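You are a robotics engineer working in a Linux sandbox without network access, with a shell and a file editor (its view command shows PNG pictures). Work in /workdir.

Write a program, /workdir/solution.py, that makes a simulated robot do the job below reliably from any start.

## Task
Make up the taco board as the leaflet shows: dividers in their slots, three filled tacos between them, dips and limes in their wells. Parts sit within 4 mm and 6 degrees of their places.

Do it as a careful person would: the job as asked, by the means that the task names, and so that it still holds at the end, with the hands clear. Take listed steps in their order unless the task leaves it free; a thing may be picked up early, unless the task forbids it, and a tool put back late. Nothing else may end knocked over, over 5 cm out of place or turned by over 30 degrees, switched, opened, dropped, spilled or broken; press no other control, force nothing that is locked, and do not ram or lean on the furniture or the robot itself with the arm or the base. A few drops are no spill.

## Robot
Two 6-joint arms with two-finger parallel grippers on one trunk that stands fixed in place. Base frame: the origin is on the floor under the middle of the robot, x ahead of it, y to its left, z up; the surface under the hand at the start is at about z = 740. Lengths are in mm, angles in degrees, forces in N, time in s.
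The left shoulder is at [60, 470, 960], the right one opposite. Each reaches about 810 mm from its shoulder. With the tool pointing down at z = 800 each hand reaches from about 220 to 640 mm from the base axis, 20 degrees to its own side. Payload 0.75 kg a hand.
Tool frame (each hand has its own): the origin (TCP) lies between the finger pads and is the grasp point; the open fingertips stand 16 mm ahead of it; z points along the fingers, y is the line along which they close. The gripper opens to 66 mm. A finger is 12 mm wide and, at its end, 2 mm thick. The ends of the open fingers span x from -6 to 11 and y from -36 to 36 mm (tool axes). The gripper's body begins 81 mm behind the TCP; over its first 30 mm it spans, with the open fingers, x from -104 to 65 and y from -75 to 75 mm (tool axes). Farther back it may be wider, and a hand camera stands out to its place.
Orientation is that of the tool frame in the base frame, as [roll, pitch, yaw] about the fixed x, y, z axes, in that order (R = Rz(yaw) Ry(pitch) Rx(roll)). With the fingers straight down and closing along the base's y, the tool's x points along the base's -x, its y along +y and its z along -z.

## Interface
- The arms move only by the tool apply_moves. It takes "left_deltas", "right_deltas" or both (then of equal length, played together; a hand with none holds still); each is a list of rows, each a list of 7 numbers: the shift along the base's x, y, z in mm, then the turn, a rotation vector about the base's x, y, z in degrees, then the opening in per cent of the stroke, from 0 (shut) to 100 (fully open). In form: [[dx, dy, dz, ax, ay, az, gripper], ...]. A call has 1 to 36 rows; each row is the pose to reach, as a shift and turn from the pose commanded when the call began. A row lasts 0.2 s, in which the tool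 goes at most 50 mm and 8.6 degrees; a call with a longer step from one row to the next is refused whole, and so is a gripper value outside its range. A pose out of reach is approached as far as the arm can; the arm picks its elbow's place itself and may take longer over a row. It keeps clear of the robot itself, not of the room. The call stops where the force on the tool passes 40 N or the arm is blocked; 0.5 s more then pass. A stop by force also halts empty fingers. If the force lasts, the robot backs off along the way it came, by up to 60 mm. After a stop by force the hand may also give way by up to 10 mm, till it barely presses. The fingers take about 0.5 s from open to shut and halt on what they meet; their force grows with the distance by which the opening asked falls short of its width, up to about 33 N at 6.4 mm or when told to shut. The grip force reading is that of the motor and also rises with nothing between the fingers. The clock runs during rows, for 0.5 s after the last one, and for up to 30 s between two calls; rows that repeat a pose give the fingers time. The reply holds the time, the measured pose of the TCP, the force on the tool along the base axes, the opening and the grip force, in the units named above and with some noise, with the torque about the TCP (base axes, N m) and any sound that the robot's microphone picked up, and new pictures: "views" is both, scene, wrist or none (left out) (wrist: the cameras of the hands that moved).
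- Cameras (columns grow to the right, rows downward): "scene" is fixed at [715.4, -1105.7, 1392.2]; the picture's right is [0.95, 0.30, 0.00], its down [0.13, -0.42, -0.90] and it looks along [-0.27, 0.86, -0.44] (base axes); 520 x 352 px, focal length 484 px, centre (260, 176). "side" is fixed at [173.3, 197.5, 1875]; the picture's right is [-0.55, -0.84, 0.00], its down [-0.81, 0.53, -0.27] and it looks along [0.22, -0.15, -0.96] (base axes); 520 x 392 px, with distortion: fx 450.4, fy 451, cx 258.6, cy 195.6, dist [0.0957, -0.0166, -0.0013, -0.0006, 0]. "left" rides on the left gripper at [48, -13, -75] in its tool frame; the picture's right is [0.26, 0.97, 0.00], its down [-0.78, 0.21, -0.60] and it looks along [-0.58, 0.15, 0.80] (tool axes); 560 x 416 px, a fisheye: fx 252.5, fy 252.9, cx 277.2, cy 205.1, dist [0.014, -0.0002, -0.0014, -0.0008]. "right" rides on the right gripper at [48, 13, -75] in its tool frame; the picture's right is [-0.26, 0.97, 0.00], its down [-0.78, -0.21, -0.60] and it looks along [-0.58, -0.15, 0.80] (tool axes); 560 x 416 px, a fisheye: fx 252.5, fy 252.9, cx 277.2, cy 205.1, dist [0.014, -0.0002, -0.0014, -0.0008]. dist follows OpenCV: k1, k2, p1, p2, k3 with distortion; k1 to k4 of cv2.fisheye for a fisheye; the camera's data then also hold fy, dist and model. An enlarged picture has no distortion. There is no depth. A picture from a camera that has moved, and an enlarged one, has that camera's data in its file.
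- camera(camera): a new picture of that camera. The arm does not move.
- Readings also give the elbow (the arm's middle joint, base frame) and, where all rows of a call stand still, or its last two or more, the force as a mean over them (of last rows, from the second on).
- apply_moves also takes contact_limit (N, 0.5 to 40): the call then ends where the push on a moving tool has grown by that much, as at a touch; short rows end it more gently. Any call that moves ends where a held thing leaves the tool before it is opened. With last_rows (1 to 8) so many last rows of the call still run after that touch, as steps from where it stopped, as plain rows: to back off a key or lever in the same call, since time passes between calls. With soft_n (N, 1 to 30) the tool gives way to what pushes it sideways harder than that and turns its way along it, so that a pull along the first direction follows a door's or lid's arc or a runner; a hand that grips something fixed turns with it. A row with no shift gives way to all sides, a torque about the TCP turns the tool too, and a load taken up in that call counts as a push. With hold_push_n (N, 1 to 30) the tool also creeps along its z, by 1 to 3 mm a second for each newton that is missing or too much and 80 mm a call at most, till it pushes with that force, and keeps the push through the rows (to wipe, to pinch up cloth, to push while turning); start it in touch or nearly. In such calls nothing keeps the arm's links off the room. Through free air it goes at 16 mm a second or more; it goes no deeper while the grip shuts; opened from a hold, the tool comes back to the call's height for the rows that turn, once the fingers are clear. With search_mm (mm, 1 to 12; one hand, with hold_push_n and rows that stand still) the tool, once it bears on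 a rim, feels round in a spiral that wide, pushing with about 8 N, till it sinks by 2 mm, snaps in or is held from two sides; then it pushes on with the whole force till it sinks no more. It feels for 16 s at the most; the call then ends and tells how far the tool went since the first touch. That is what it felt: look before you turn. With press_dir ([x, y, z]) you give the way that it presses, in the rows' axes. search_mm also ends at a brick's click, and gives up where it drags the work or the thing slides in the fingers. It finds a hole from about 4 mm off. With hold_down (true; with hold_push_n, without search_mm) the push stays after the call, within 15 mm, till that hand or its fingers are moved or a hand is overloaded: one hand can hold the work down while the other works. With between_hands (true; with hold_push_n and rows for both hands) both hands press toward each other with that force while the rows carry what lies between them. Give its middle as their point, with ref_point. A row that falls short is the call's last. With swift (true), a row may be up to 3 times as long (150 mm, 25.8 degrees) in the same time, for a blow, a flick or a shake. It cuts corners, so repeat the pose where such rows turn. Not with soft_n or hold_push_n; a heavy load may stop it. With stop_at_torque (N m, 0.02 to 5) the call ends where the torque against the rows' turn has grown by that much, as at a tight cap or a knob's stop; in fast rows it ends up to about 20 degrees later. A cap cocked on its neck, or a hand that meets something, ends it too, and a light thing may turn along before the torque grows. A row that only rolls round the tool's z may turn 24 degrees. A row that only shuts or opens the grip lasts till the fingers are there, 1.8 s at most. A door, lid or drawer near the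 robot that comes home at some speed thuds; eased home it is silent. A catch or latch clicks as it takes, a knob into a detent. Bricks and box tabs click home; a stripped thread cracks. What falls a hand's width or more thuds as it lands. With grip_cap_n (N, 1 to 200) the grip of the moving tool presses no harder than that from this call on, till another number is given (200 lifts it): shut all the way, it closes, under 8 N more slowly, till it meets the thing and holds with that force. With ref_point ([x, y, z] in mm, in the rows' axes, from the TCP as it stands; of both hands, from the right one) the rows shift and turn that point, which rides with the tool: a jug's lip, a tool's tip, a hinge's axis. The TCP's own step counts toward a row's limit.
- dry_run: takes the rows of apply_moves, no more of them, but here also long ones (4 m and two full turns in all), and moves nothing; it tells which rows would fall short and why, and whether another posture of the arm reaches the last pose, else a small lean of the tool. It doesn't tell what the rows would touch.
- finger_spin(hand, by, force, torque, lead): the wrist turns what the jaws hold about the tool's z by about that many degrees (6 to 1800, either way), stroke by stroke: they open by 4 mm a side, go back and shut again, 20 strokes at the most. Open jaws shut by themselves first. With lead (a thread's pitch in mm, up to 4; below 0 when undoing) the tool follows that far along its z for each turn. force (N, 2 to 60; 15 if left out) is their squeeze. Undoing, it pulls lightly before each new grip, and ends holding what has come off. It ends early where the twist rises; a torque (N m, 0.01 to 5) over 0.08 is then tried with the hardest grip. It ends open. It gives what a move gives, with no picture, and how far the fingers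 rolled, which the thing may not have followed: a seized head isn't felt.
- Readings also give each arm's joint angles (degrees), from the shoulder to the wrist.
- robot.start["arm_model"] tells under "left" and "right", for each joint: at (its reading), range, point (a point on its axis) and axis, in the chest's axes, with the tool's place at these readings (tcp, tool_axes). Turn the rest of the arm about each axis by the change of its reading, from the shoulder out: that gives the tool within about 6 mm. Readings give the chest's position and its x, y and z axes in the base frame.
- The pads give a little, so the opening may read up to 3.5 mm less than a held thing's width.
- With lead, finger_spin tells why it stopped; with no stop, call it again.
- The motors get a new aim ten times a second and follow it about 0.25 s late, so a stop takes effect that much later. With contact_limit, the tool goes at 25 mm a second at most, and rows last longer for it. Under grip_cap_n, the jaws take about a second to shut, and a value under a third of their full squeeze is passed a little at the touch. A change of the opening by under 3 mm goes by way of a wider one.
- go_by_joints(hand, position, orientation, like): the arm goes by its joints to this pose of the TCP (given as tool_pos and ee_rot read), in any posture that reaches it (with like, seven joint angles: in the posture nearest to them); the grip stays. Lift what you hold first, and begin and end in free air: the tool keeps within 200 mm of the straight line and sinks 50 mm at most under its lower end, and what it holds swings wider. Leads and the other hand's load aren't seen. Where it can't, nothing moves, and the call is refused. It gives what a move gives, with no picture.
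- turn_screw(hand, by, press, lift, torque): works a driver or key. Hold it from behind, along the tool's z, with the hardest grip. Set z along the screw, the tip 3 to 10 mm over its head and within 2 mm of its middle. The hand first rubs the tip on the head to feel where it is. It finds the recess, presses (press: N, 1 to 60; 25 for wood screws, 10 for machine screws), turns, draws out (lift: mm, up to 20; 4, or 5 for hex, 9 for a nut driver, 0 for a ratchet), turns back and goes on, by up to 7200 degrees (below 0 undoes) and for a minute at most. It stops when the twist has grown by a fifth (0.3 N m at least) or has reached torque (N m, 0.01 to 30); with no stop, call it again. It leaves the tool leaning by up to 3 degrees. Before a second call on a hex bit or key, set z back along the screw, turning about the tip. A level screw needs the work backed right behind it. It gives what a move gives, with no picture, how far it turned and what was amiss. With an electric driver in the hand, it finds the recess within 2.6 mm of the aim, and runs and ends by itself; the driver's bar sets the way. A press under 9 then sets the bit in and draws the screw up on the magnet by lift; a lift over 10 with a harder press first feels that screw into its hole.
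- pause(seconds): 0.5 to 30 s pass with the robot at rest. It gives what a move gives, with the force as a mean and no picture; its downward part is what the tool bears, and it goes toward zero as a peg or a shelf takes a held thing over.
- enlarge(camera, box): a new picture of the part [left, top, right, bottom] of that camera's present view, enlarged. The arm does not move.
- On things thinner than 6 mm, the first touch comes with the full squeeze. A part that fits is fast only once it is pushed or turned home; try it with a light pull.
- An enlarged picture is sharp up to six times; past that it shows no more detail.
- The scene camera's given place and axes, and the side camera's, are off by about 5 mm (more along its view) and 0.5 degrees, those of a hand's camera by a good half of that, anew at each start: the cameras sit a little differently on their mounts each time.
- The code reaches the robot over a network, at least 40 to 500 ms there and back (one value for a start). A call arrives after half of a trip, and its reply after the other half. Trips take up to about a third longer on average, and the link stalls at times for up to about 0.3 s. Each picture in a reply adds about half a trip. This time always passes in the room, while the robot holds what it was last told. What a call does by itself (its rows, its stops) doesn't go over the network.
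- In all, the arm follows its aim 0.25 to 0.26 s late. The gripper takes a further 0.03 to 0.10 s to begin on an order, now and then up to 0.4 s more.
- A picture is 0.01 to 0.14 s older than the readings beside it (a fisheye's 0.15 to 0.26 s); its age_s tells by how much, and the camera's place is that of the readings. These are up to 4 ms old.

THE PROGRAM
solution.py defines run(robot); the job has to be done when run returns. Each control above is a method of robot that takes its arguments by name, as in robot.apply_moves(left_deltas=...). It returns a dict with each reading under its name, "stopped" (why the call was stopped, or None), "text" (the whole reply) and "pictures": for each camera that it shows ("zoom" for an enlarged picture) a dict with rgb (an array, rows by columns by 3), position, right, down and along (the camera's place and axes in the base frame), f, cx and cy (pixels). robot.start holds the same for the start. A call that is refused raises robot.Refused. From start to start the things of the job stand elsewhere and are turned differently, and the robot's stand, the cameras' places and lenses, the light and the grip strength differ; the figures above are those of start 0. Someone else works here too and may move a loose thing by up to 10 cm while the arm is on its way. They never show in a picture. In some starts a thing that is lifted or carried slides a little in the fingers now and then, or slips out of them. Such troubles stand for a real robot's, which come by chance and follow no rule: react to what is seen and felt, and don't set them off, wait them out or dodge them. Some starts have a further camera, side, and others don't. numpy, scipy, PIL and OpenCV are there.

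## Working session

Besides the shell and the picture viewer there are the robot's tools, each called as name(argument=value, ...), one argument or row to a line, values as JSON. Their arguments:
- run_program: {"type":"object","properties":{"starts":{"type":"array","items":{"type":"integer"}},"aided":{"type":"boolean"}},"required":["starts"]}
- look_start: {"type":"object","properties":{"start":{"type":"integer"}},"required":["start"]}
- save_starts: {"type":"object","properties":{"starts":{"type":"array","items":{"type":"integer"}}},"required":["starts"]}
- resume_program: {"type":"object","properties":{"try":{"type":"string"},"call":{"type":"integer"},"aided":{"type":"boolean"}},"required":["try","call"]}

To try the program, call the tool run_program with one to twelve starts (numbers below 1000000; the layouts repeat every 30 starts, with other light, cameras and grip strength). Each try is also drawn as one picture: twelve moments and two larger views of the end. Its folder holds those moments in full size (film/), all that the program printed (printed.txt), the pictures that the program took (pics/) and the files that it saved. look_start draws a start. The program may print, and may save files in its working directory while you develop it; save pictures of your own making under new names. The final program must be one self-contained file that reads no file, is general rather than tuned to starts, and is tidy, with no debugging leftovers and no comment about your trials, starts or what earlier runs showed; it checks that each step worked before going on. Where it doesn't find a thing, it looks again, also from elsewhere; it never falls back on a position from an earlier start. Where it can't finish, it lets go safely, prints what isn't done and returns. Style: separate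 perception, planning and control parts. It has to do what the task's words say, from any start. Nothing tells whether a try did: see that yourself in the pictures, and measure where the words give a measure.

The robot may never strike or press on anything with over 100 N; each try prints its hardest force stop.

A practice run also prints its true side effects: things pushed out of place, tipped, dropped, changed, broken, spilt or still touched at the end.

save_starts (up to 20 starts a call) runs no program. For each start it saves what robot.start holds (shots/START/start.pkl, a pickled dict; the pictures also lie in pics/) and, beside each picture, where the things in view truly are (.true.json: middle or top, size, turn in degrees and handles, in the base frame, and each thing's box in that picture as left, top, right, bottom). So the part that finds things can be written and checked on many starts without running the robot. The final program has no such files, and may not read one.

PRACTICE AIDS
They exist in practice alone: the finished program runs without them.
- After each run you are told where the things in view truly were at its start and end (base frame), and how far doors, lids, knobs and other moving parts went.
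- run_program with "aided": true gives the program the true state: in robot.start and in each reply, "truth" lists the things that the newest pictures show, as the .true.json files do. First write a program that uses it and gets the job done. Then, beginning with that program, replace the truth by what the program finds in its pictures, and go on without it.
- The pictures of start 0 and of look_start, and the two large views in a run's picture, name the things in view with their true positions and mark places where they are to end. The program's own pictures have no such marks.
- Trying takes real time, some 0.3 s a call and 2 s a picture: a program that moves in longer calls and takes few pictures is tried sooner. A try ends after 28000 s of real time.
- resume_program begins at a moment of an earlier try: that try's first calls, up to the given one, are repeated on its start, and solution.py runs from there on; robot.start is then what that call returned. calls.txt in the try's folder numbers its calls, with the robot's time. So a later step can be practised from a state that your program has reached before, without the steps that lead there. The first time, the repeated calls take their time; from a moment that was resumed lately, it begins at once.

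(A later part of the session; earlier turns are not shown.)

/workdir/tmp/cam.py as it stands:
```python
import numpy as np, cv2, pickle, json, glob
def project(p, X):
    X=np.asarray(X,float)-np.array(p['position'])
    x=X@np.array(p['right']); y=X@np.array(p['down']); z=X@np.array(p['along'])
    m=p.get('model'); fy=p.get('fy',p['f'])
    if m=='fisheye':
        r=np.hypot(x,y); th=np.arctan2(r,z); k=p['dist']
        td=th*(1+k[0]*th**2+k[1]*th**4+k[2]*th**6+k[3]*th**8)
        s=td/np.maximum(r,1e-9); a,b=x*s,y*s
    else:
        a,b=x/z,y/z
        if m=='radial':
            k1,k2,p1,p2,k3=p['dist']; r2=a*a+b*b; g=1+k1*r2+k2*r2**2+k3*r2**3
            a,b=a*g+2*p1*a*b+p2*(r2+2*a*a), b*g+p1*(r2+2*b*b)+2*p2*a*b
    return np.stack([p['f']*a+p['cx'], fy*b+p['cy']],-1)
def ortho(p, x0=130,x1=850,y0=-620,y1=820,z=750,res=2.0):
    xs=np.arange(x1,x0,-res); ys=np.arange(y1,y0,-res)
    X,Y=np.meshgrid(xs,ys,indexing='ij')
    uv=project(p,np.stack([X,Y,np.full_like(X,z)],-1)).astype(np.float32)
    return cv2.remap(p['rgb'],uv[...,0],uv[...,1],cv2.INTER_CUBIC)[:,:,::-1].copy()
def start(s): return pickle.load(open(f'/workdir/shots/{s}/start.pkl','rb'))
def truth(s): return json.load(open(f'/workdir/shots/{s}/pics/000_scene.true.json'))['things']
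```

View /workdir/tmp/o0.png

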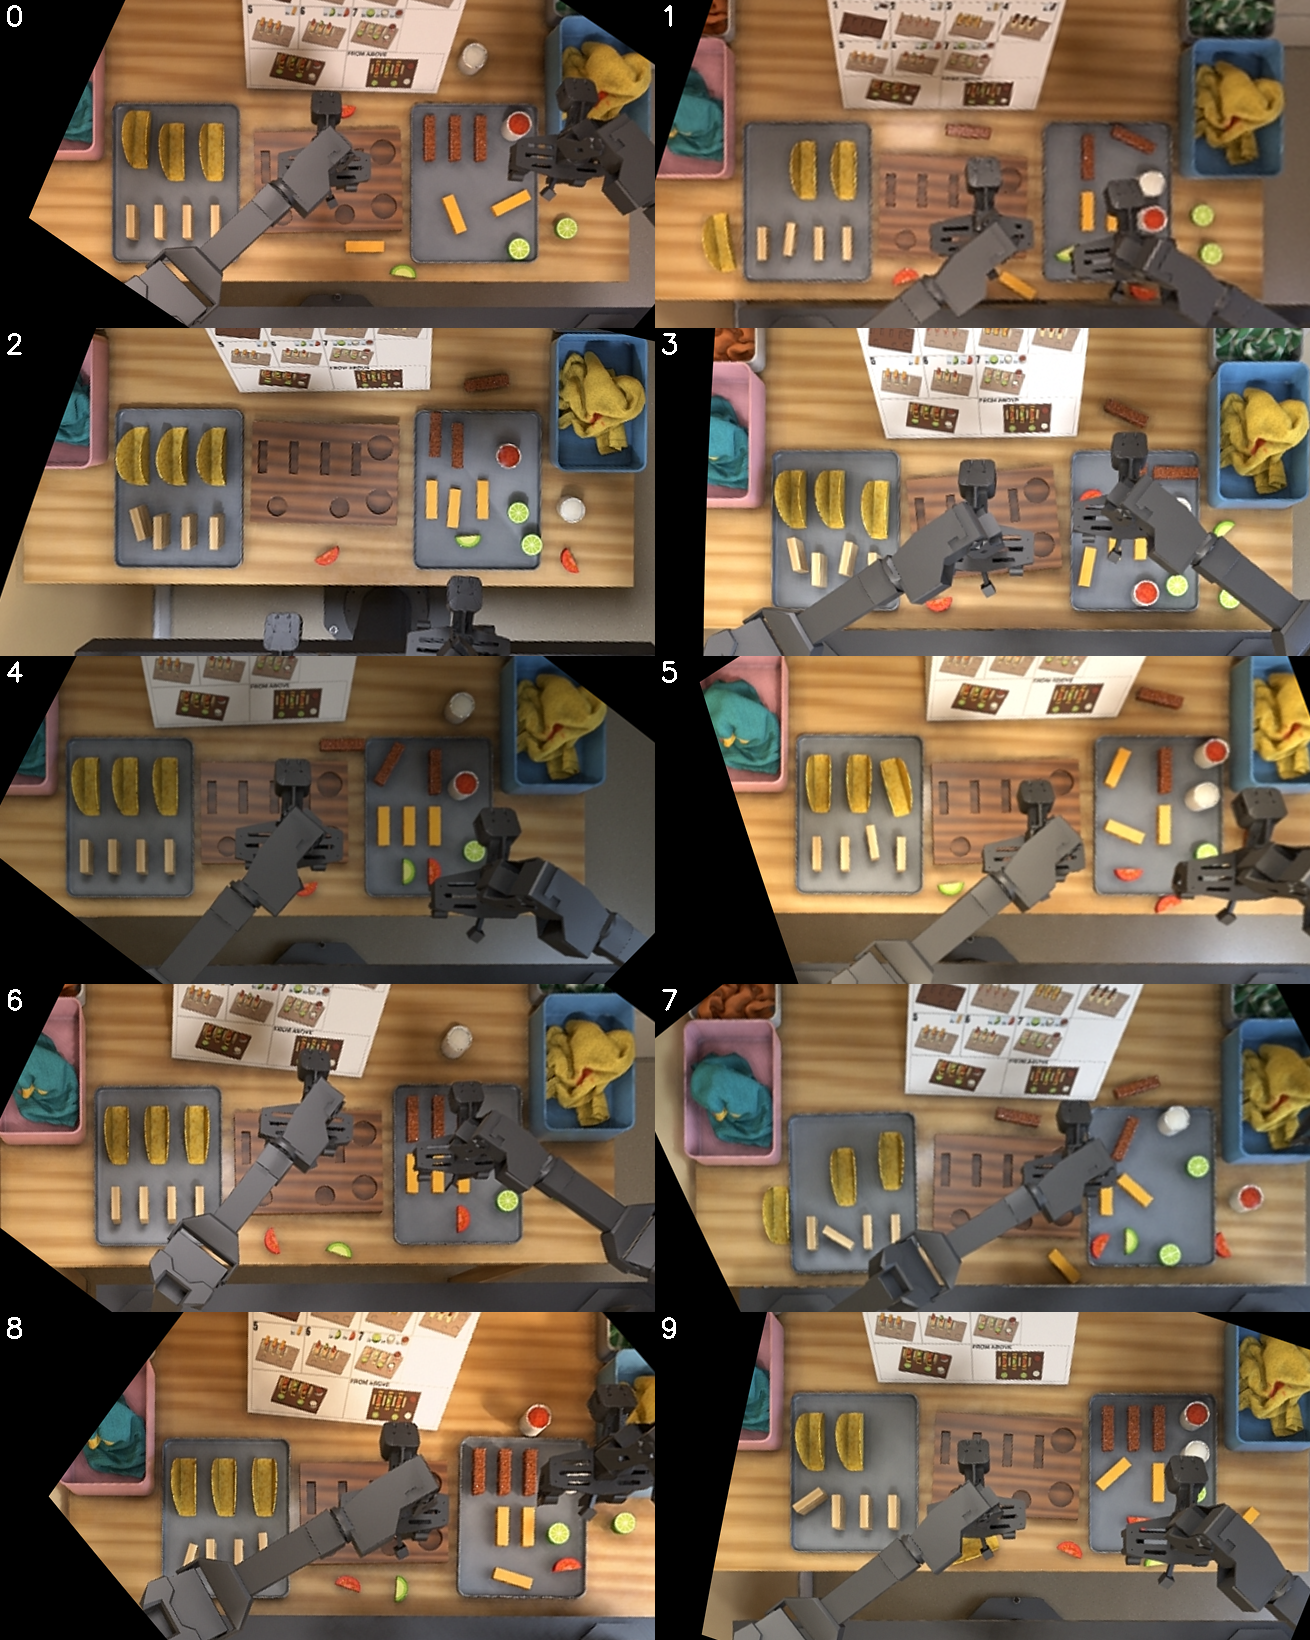

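View /workdir/tmp/o1.png

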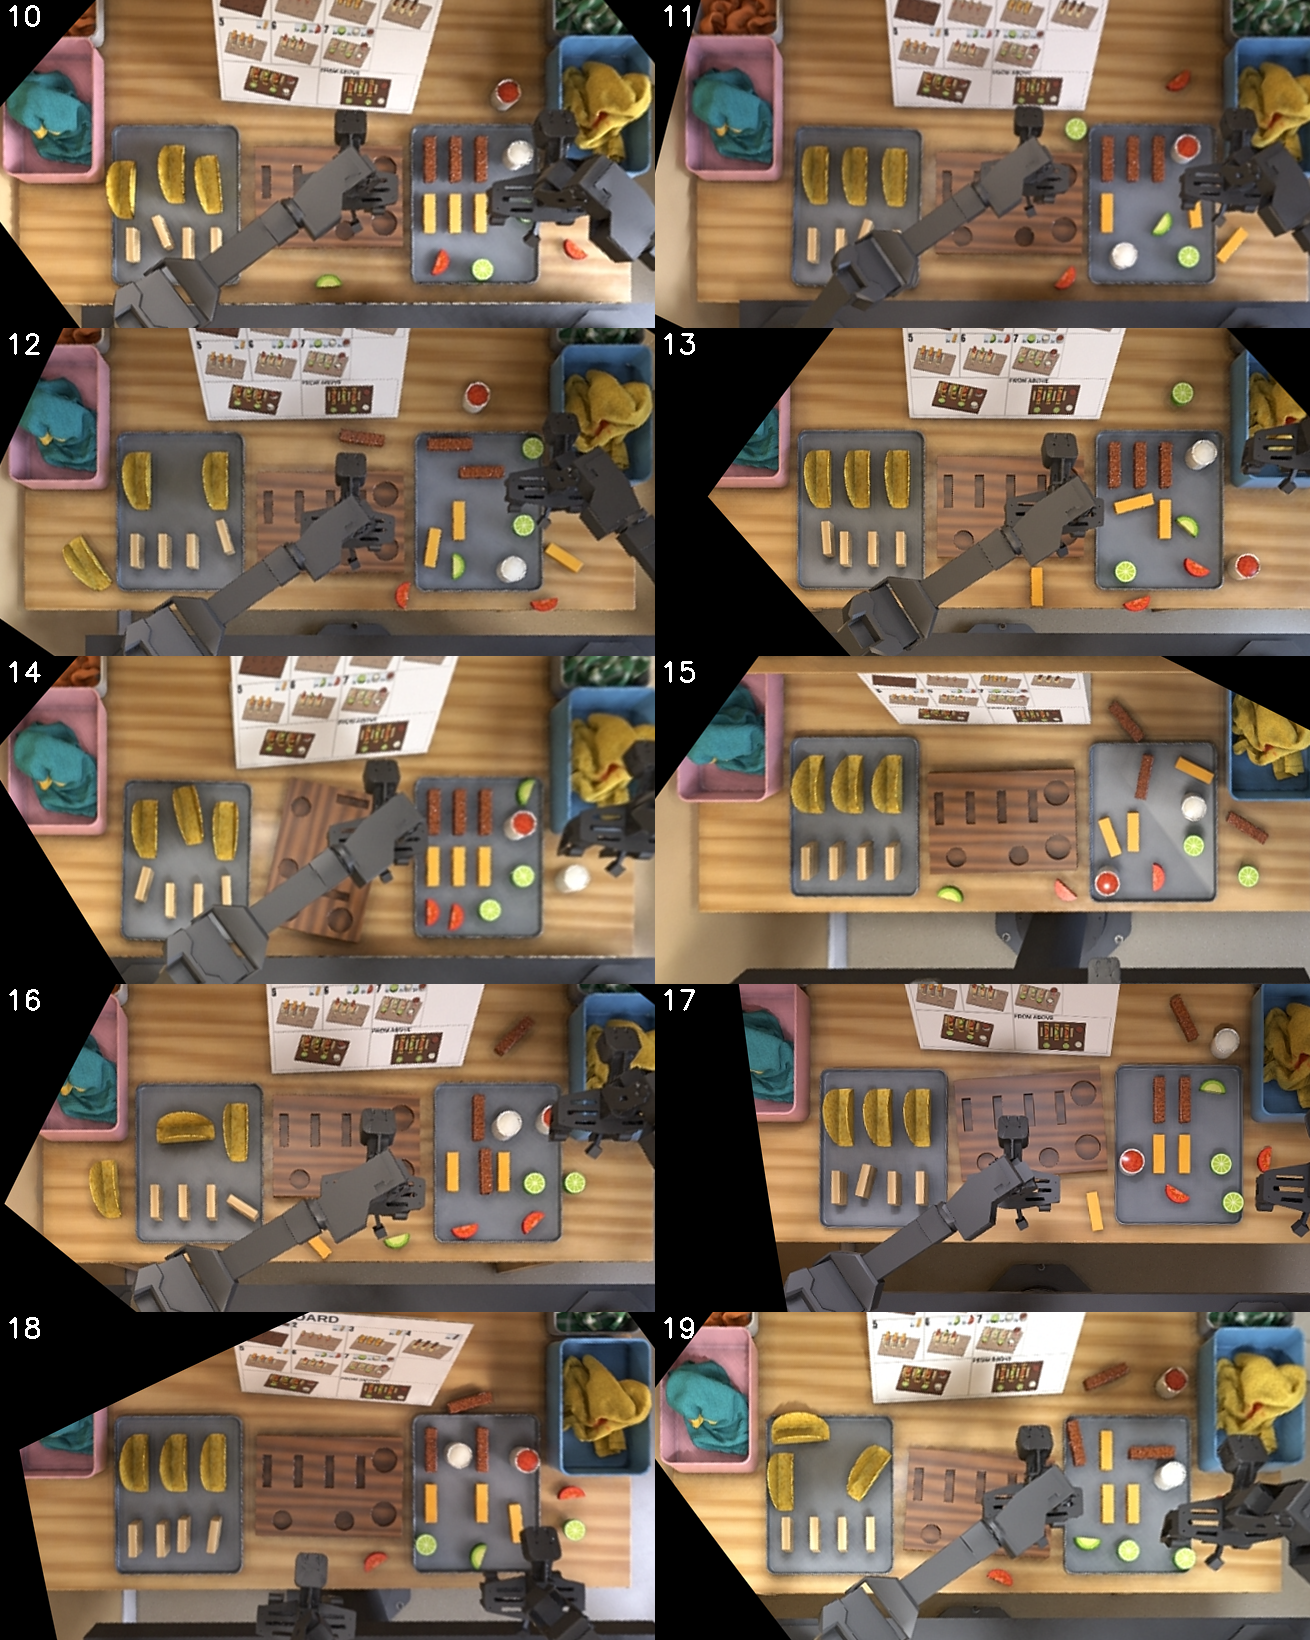

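View /workdir/tmp/o2.png

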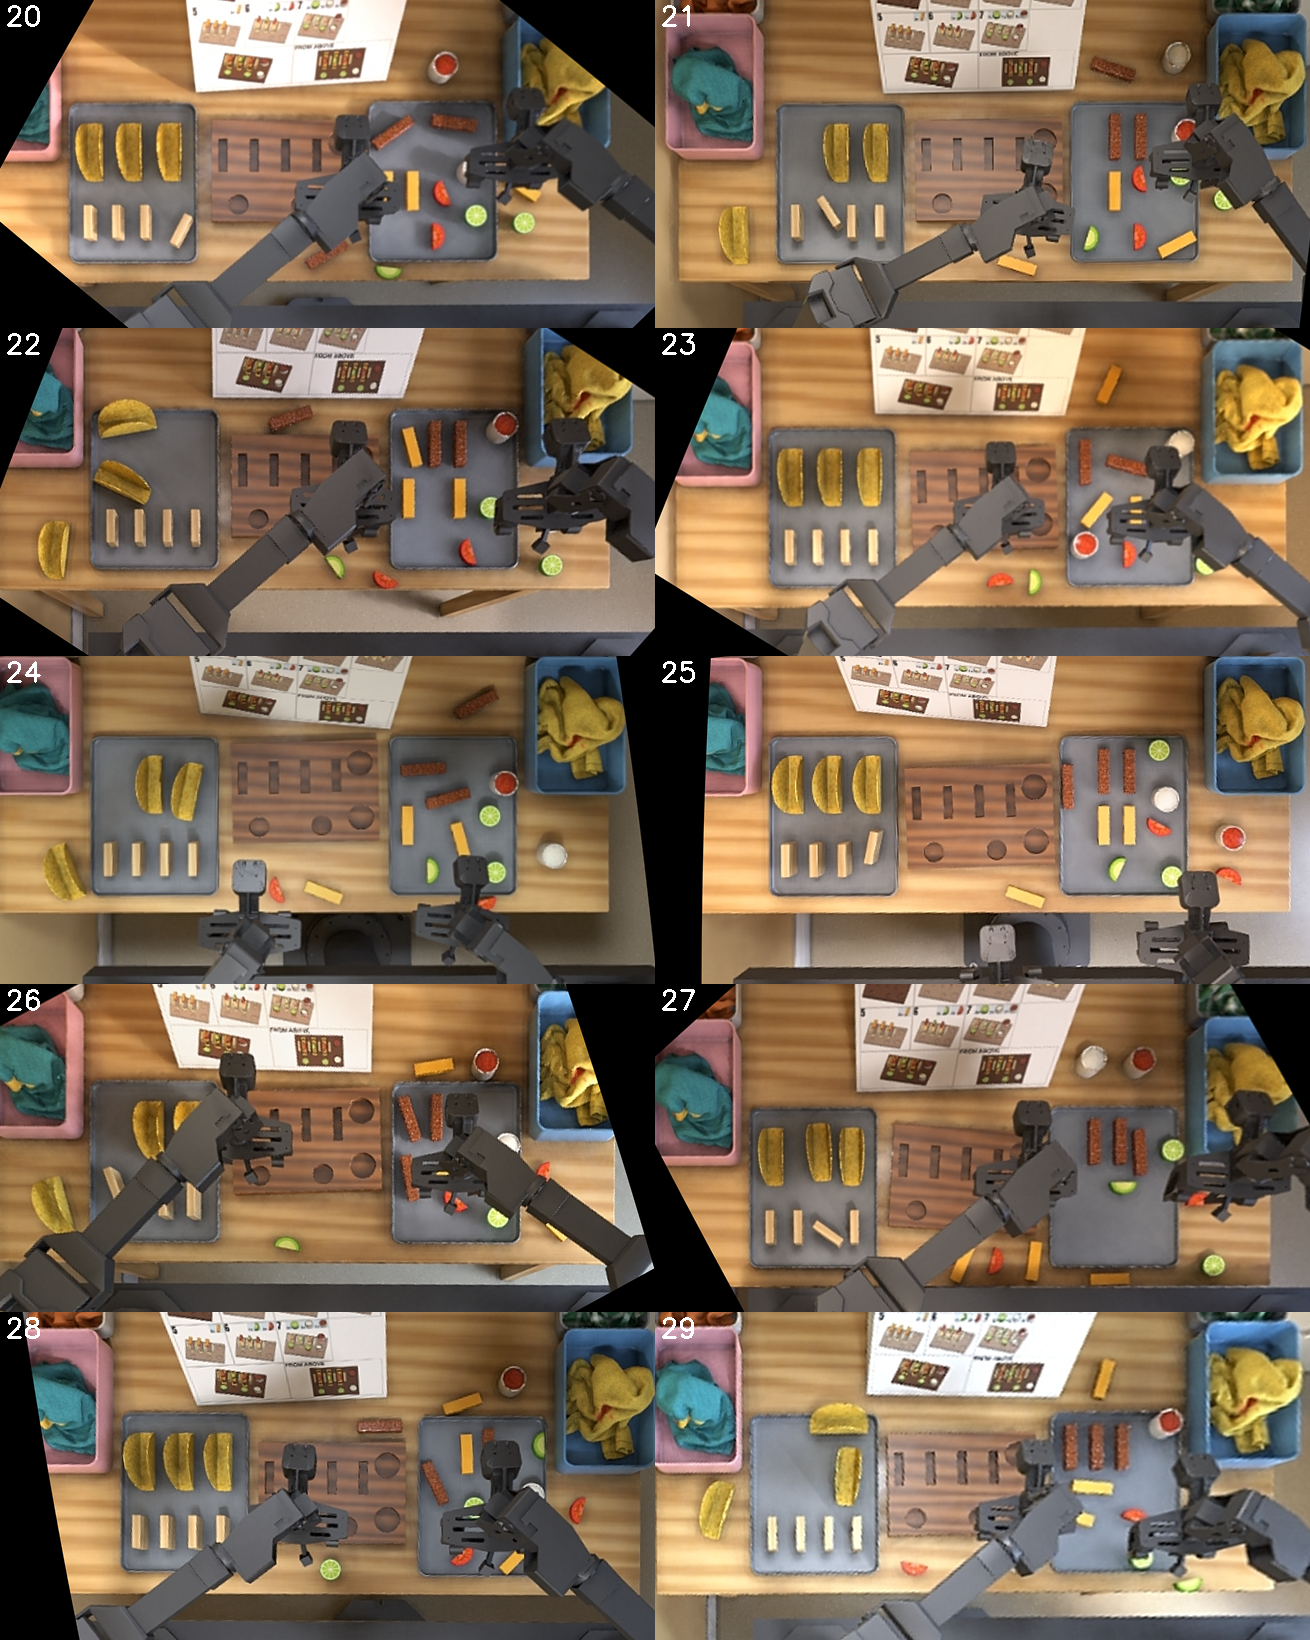

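```bash
cd /workdir && cat > tmp/t2.py <<'E'
import sys; sys.path.insert(0,'tmp')
from cam import *
from scipy.spatial.transform import Rotation as Ro
from scipy.optimize import least_squares
np.set_printoptions(precision=1,suppress=True,linewidth=200)
def corners(t):
    s=np.array(t['size'])/2; c=np.array([[a,b,d] for a in(-1,1) for b in (-1,1) for d in (-1,1)])*s
    return Ro.from_euler('z',t['yaw'],degrees=True).apply(c)+t['centre']
for s in range(0,30,2):
    d=start(s); out=''
    for c in ('left','right','side'):
        p=d['pictures'][c]; th=[t for t in json.load(open(f'shots/{s}/pics/000_{c}.true.json'))['things'] if 'box' in t and t['name'] in('taco divider','cheese stick','taco meat portion')]
        if len(th)<3: continue
        def res(v):
            R=Ro.from_rotvec(v[3:],degrees=True); q=dict(p)
            q['position']=p['position']+v[:3]
            for k in('right','down','along'): q[k]=R.apply(p[k])
            r=[]
            for t in th:
                uv=project(q,corners(t)); r+=list(np.r_[uv.min(0),uv.max(0)]-t['box'])
            return np.array(r)
        o=least_squares(res,np.zeros(6),loss='soft_l1')
        out+=f' | {c} n{len(th)} {o.x} rms {np.sqrt(np.mean(o.fun**2)):.1f}'
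    print(s,out, d['pictures']['left']['f'], d['pictures']['left']['rgb'].shape)
E
python3 tmp/t2.py
```

```text
0  | left n10 [-20.9  11.1  -9.5   0.2  -7.    1.2] rms 11.2 | right n6 [-19.8  19.8  -1.2  -0.8  -3.   -5.5] rms 6.9 | side n10 [ 0.8 -1.1  1.8 -0.2 -0.1  0.1] rms 1.2 252.5 (416, 560, 3)
2  | left n6 [-210.3   20.4 -257.6    3.8  -47.1   -1.3] rms 5.1 | right n9 [-1.4 -9.7  1.7  3.5  2.  -4.3] rms 4.6 | side n10 [-10.4  18.6  10.3  -0.8  -0.7   0.4] rms 0.4 252.5 (416, 560, 3)
4  | left n9 [-20.1  -8.4 -10.9   2.9  -3.5  -0.7] rms 8.2 | right n10 [-14.2 -10.9 -15.7   2.5  -0.9  -0. ] rms 3.0 | side n10 [-16.5  -9.6  -3.6   0.2  -1.1  -0.1] rms 0.6 252.5 (416, 560, 3)
6  | left n10 [-77.8   5.1 -36.    4.9 -15.   -3. ] rms 7.0 | right n7 [  1.3 -12.5   5.5  -0.3  -0.5   1. ] rms 3.4 | side n9 [-31.2 -39.9   3.3   1.8  -1.2   0.3] rms 3.3 252.5 (416, 560, 3)
8  | left n9 [-45.7   0.3 -24.3   0.5  -7.9  -0.9] rms 8.4 | right n7 [-14.1 -13.6 -10.4   1.3  -2.3   0.2] rms 3.3 | side n10 [ -54.8 -118.6   29.8    5.6   -2.2    2.4] rms 3.3 252.5 (416, 560, 3)
10  | left n10 [-72.8  -3.7 -31.9  -1.7 -13.8  -1.3] rms 10.9 | right n9 [-40.3 -20.4 -25.2   3.4  -6.9   0.6] rms 6.6 | side n10 [-14.9  19.4  -4.8  -1.1  -0.8  -0.5] rms 1.6 252.5 (416, 560, 3)
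12  | left n8 [-8.  11.6 -0.1 -0.5 -1.6 -2.8] rms 4.1 | right n5 [-26.3  23.4 -22.4  -4.   -4.5  -0.2] rms 7.2 | side n10 [13.6  5.5  5.5 -0.1  0.5  0. ] rms 0.5 252.5 (416, 560, 3)
14  | left n10 [-59.2   6.5 -29.4   0.1 -12.    0.7] rms 10.7 | right n6 [-16.6  -0.9 -13.    0.4  -2.   -2.9] rms 0.9 | side n10 [-13.2  -6.6  -2.2   0.3  -0.3   0.2] rms 1.1 252.5 (416, 560, 3)
16  | left n8 [-84.7   6.5 -49.3   1.2 -14.8  -1.8] rms 2.9 | right n6 [13.2 32.8 15.4 -3.9  1.   0.4] rms 2.4 | side n10 [-10.5   0.7  -2.4  -0.1  -0.3  -0.2] rms 1.8 252.5 (416, 560, 3)
18  | left n8 [-6.2 -2.4 -9.7  3.8 -0.7 -4.3] rms 5.1 | right n7 [ -9.7 -13.8  -0.3   2.1  -0.5   0.4] rms 6.4 | side n10 [-2.9 14.5  7.3 -0.8 -0.1  0. ] rms 0.6 252.5 (416, 560, 3)
20  | left n8 [-73.3   3.1 -31.4  -0.3 -11.1  -2. ] rms 3.9 | right n6 [ -8.6  34.2 -14.4  -8.2  -2.   -4.1] rms 18.0 | side n10 [-4.7  8.1 -5.8 -0.2 -0.4 -0.3] rms 2.0 252.5 (416, 560, 3)
22  | left n7 [12.6 -1.8  5.2 -0.4  2.  -1. ] rms 7.4 | right n7 [-8.7 -2.7 -7.8 -0.8 -4.1  0.6] rms 4.8 | side n10 [ 4.4 -3.1  0.3  0.1 -0.  -0. ] rms 0.7 252.5 (416, 560, 3)
24  | left n8 [-48.7 -13.5 -26.7   2.4  -8.2  -1.3] rms 3.8 | right n8 [  0.5 -11.3  10.8   5.3   4.3  -5.9] rms 4.9 | side n10 [-2.2 22.   3.4 -1.2 -0.   0. ] rms 0.6 252.5 (416, 560, 3)
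26  | left n8 [-62.3  15.6 -40.5   2.4 -14.3  -0.7] rms 5.6 | right n7 [  2.3 -20.    9.2   3.9   1.    1.7] rms 3.7 | side n9 [34.5 25.3  6.  -1.1  1.9  0.2] rms 5.2 252.5 (416, 560, 3)
28  | left n8 [ 2.1  3.  -1.7  0.6 -0.2 -3.1] rms 10.7 | right n10 [-17.2  -8.1  -6.9   2.    0.2   1.1] rms 6.6 | side n10 [60.5 18.8 12.4 -0.4  2.8  0.3] rms 4.0 252.5 (416, 560, 3)
```

save_starts(
  starts=[30,31,44,100,217,1234,5555,77777,123456,500001,999999,654321],
)

```text
shots/30: start.pkl, pics/000_scene.true.json, pics/000_right.true.json, pics/000_left.true.json, pics/000_side.true.json
shots/31: start.pkl, pics/000_scene.true.json, pics/000_right.true.json, pics/000_left.true.json, pics/000_side.true.json
shots/44: start.pkl, pics/000_scene.true.json, pics/000_right.true.json, pics/000_left.true.json, pics/000_side.true.json
shots/100: start.pkl, pics/000_scene.true.json, pics/000_right.true.json, pics/000_left.true.json, pics/000_side.true.json
shots/217: start.pkl, pics/000_scene.true.json, pics/000_right.true.json, pics/000_left.true.json, pics/000_side.true.json
shots/1234: start.pkl, pics/000_scene.true.json, pics/000_right.true.json, pics/000_left.true.json, pics/000_side.true.json
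shots/5555: start.pkl, pics/000_scene.true.json, pics/000_right.true.json, pics/000_left.true.json, pics/000_side.true.json
shots/77777: start.pkl, pics/000_scene.true.json, pics/000_right.true.json, pics/000_left.true.json, pics/000_side.true.json
shots/123456: start.pkl, pics/000_scene.true.json, pics/000_right.true.json, pics/000_left.true.json, pics/000_side.true.json
shots/500001: start.pkl, pics/000_scene.true.json, pics/000_right.true.json, pics/000_left.true.json, pics/000_side.true.json
shots/999999: start.pkl, pics/000_scene.true.json, pics/000_right.true.json, pics/000_left.true.json, pics/000_side.true.json
shots/654321: start.pkl, pics/000_scene.true.json, pics/000_right.true.json, pics/000_left.true.json, pics/000_side.true.json
```

```bash
cd /workdir && df -h . | tail -1; python3 -c "import cv2,scipy,numpy;print(cv2.__version__,scipy.__version__,numpy.__version__)"; which gcc g++ cc; cat > tmp/lib0.py <<'E'
import numpy as np, cv2, pickle, time
from scipy.spatial.transform import Rotation as Ro
np.set_printoptions(precision=2,suppress=True,linewidth=200)
DOWN=np.diag([-1.,1.,-1.])
def tool(yaw=0,lean=0,roll=0):
    return Ro.from_euler('z',yaw,degrees=True).as_matrix()@Ro.from_euler('x',roll,degrees=True).as_matrix()@Ro.from_euler('y',-lean,degrees=True).as_matrix()@DOWN
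class Rig:
    def __init__(s,robot):
        s.r=robot; s.last=robot.start; s.log=[]; s.n=0
        s.cmd={h:s.pose(h) for h in('left','right')}; s.g={'left':100,'right':100}
        s.log.append(dict(n=0,name='start',kw={},cmd=dict(s.cmd),tag='start',r=robot.start))
    def pose(s,h):
        return np.array(s.last[h+'_tool_pos']), Ro.from_euler('xyz',s.last[h+'_ee_rot'],degrees=True).as_matrix()
    def call(s,name,tag='',**kw):
        r=getattr(s.r,name)(**kw); s.n+=1
        if 'left_tool_pos' in r: s.last=r
        s.log.append(dict(n=s.n,name=name,kw=kw,cmd=dict(s.cmd),tag=tag,r=r,wall=time.time()))
        return r
    def rows(s,h,p,R,g=None,step=35,astep=7,hold=0):
        p0,R0=s.cmd[h]; p=p0 if p is None else np.array(p,float); R=R0 if R is None else R
        if g is not None: s.g[h]=g
        d=p-p0; w=Ro.from_matrix(R@R0.T).as_rotvec(degrees=True)
        n=int(max(1,np.ceil(np.linalg.norm(d)/step),np.ceil(np.linalg.norm(w)/astep)))
        s.cmd[h]=(p,R)
        return [[*map(float,d*min(k,n)/n),*map(float,w*min(k,n)/n),s.g[h]] for k in range(1,n+1+hold)]
    def go(s,h,p=None,R=None,g=None,step=35,astep=7,hold=0,tag='',**kw):
        rows=s.rows(h,p,R,g,step,astep,hold)
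        r=s.call('apply_moves',tag,**{h+'_deltas':rows},**kw)
        s.say(h,tag); return r
    def say(s,h,tag):
        r=s.last; pm,Rm=s.pose(h); p,R=s.cmd[h]
        print(s.n,tag,h,r['time'],'cmd',p,'err',pm-p,Ro.from_matrix(Rm@R.T).as_rotvec(degrees=True),'F',r[h+'_contact_force'],'op',r[h+'_opening'],r[h+'_grip_force'],r['stopped'] or '')
    def save(s):
        pickle.dump(s.log,open('log.pkl','wb'))
E
cat tmp/lib0.py - > solution.py <<'E'
def run(robot):
    g=Rig(robot); t0=time.time()
    b=np.array([t for t in robot.start['truth'] if t['name']=='taco board'][0]['centre'])
    try:
        g.go('right',[300,-400,1000],tool())
        for k,(dx,dy,z,yaw,lean) in enumerate([(0,0,1000,0,20),(0,60,900,0,0),(30,100,840,0,0),(30,0,850,0,30),(-60,0,860,0,0),(0,100,880,-60,0),(0,60,880,60,0),(-100,200,900,-45,0),(50,250,900,-90,0)]):
            r=g.go('left',[b[0]+dx,b[1]+dy,z],tool(yaw,lean),tag='cal',views='wrist',hold=1)
        print(r['text']); print(time.time()-t0)
        g.go('left',[b[0],b[1]+100,860],tool())
        for ax in range(3):
            for d in [1]*6+[-1]*8:
                p=g.cmd['left'][0].copy(); p[ax]+=1.5*d
                g.go('left',p,tag='step%d'%ax)
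        for d in [1,2,3,4,3,2,1,0]: g.go('left',None,tool(d),tag='yaw')
        print(time.time()-t0)
        r=g.call('dry_run',left_deltas=[[100,-100,0,0,0,0,100],[400,-100,0,0,0,0,100]]); print(r)
        for o in (60,30,0): g.go('left',g=o,hold=3,views='wrist',tag='grip')
        g.go('left',[300,450,1000],tool(),g=100)
        for k,(dx,dy,z,yaw,lean) in enumerate([(-30,-120,1000,30,20),(-30,-120,900,0,0),(0,-60,850,0,30),(-100,-100,860,0,0),(-30,-120,880,60,0),(0,-250,900,90,0)]):
            g.go('right',[b[0]+dx,b[1]+dy,z],tool(yaw,lean),tag='cal',views='wrist',hold=1)
        print(time.time()-t0)
    finally: g.save()
E
```

```text
/dev/vda        252G  1.6G   80G   2% /
4.12.0 1.16.1 2.3.5
which: no gcc in (/usr/local/sbin:/usr/local/bin:/usr/sbin:/usr/bin:/sbin:/bin)
which: no g++ in (/usr/local/sbin:/usr/local/bin:/usr/sbin:/usr/bin:/sbin:/bin)
which: no cc in (/usr/local/sbin:/usr/local/bin:/usr/sbin:/usr/bin:/sbin:/bin)
```

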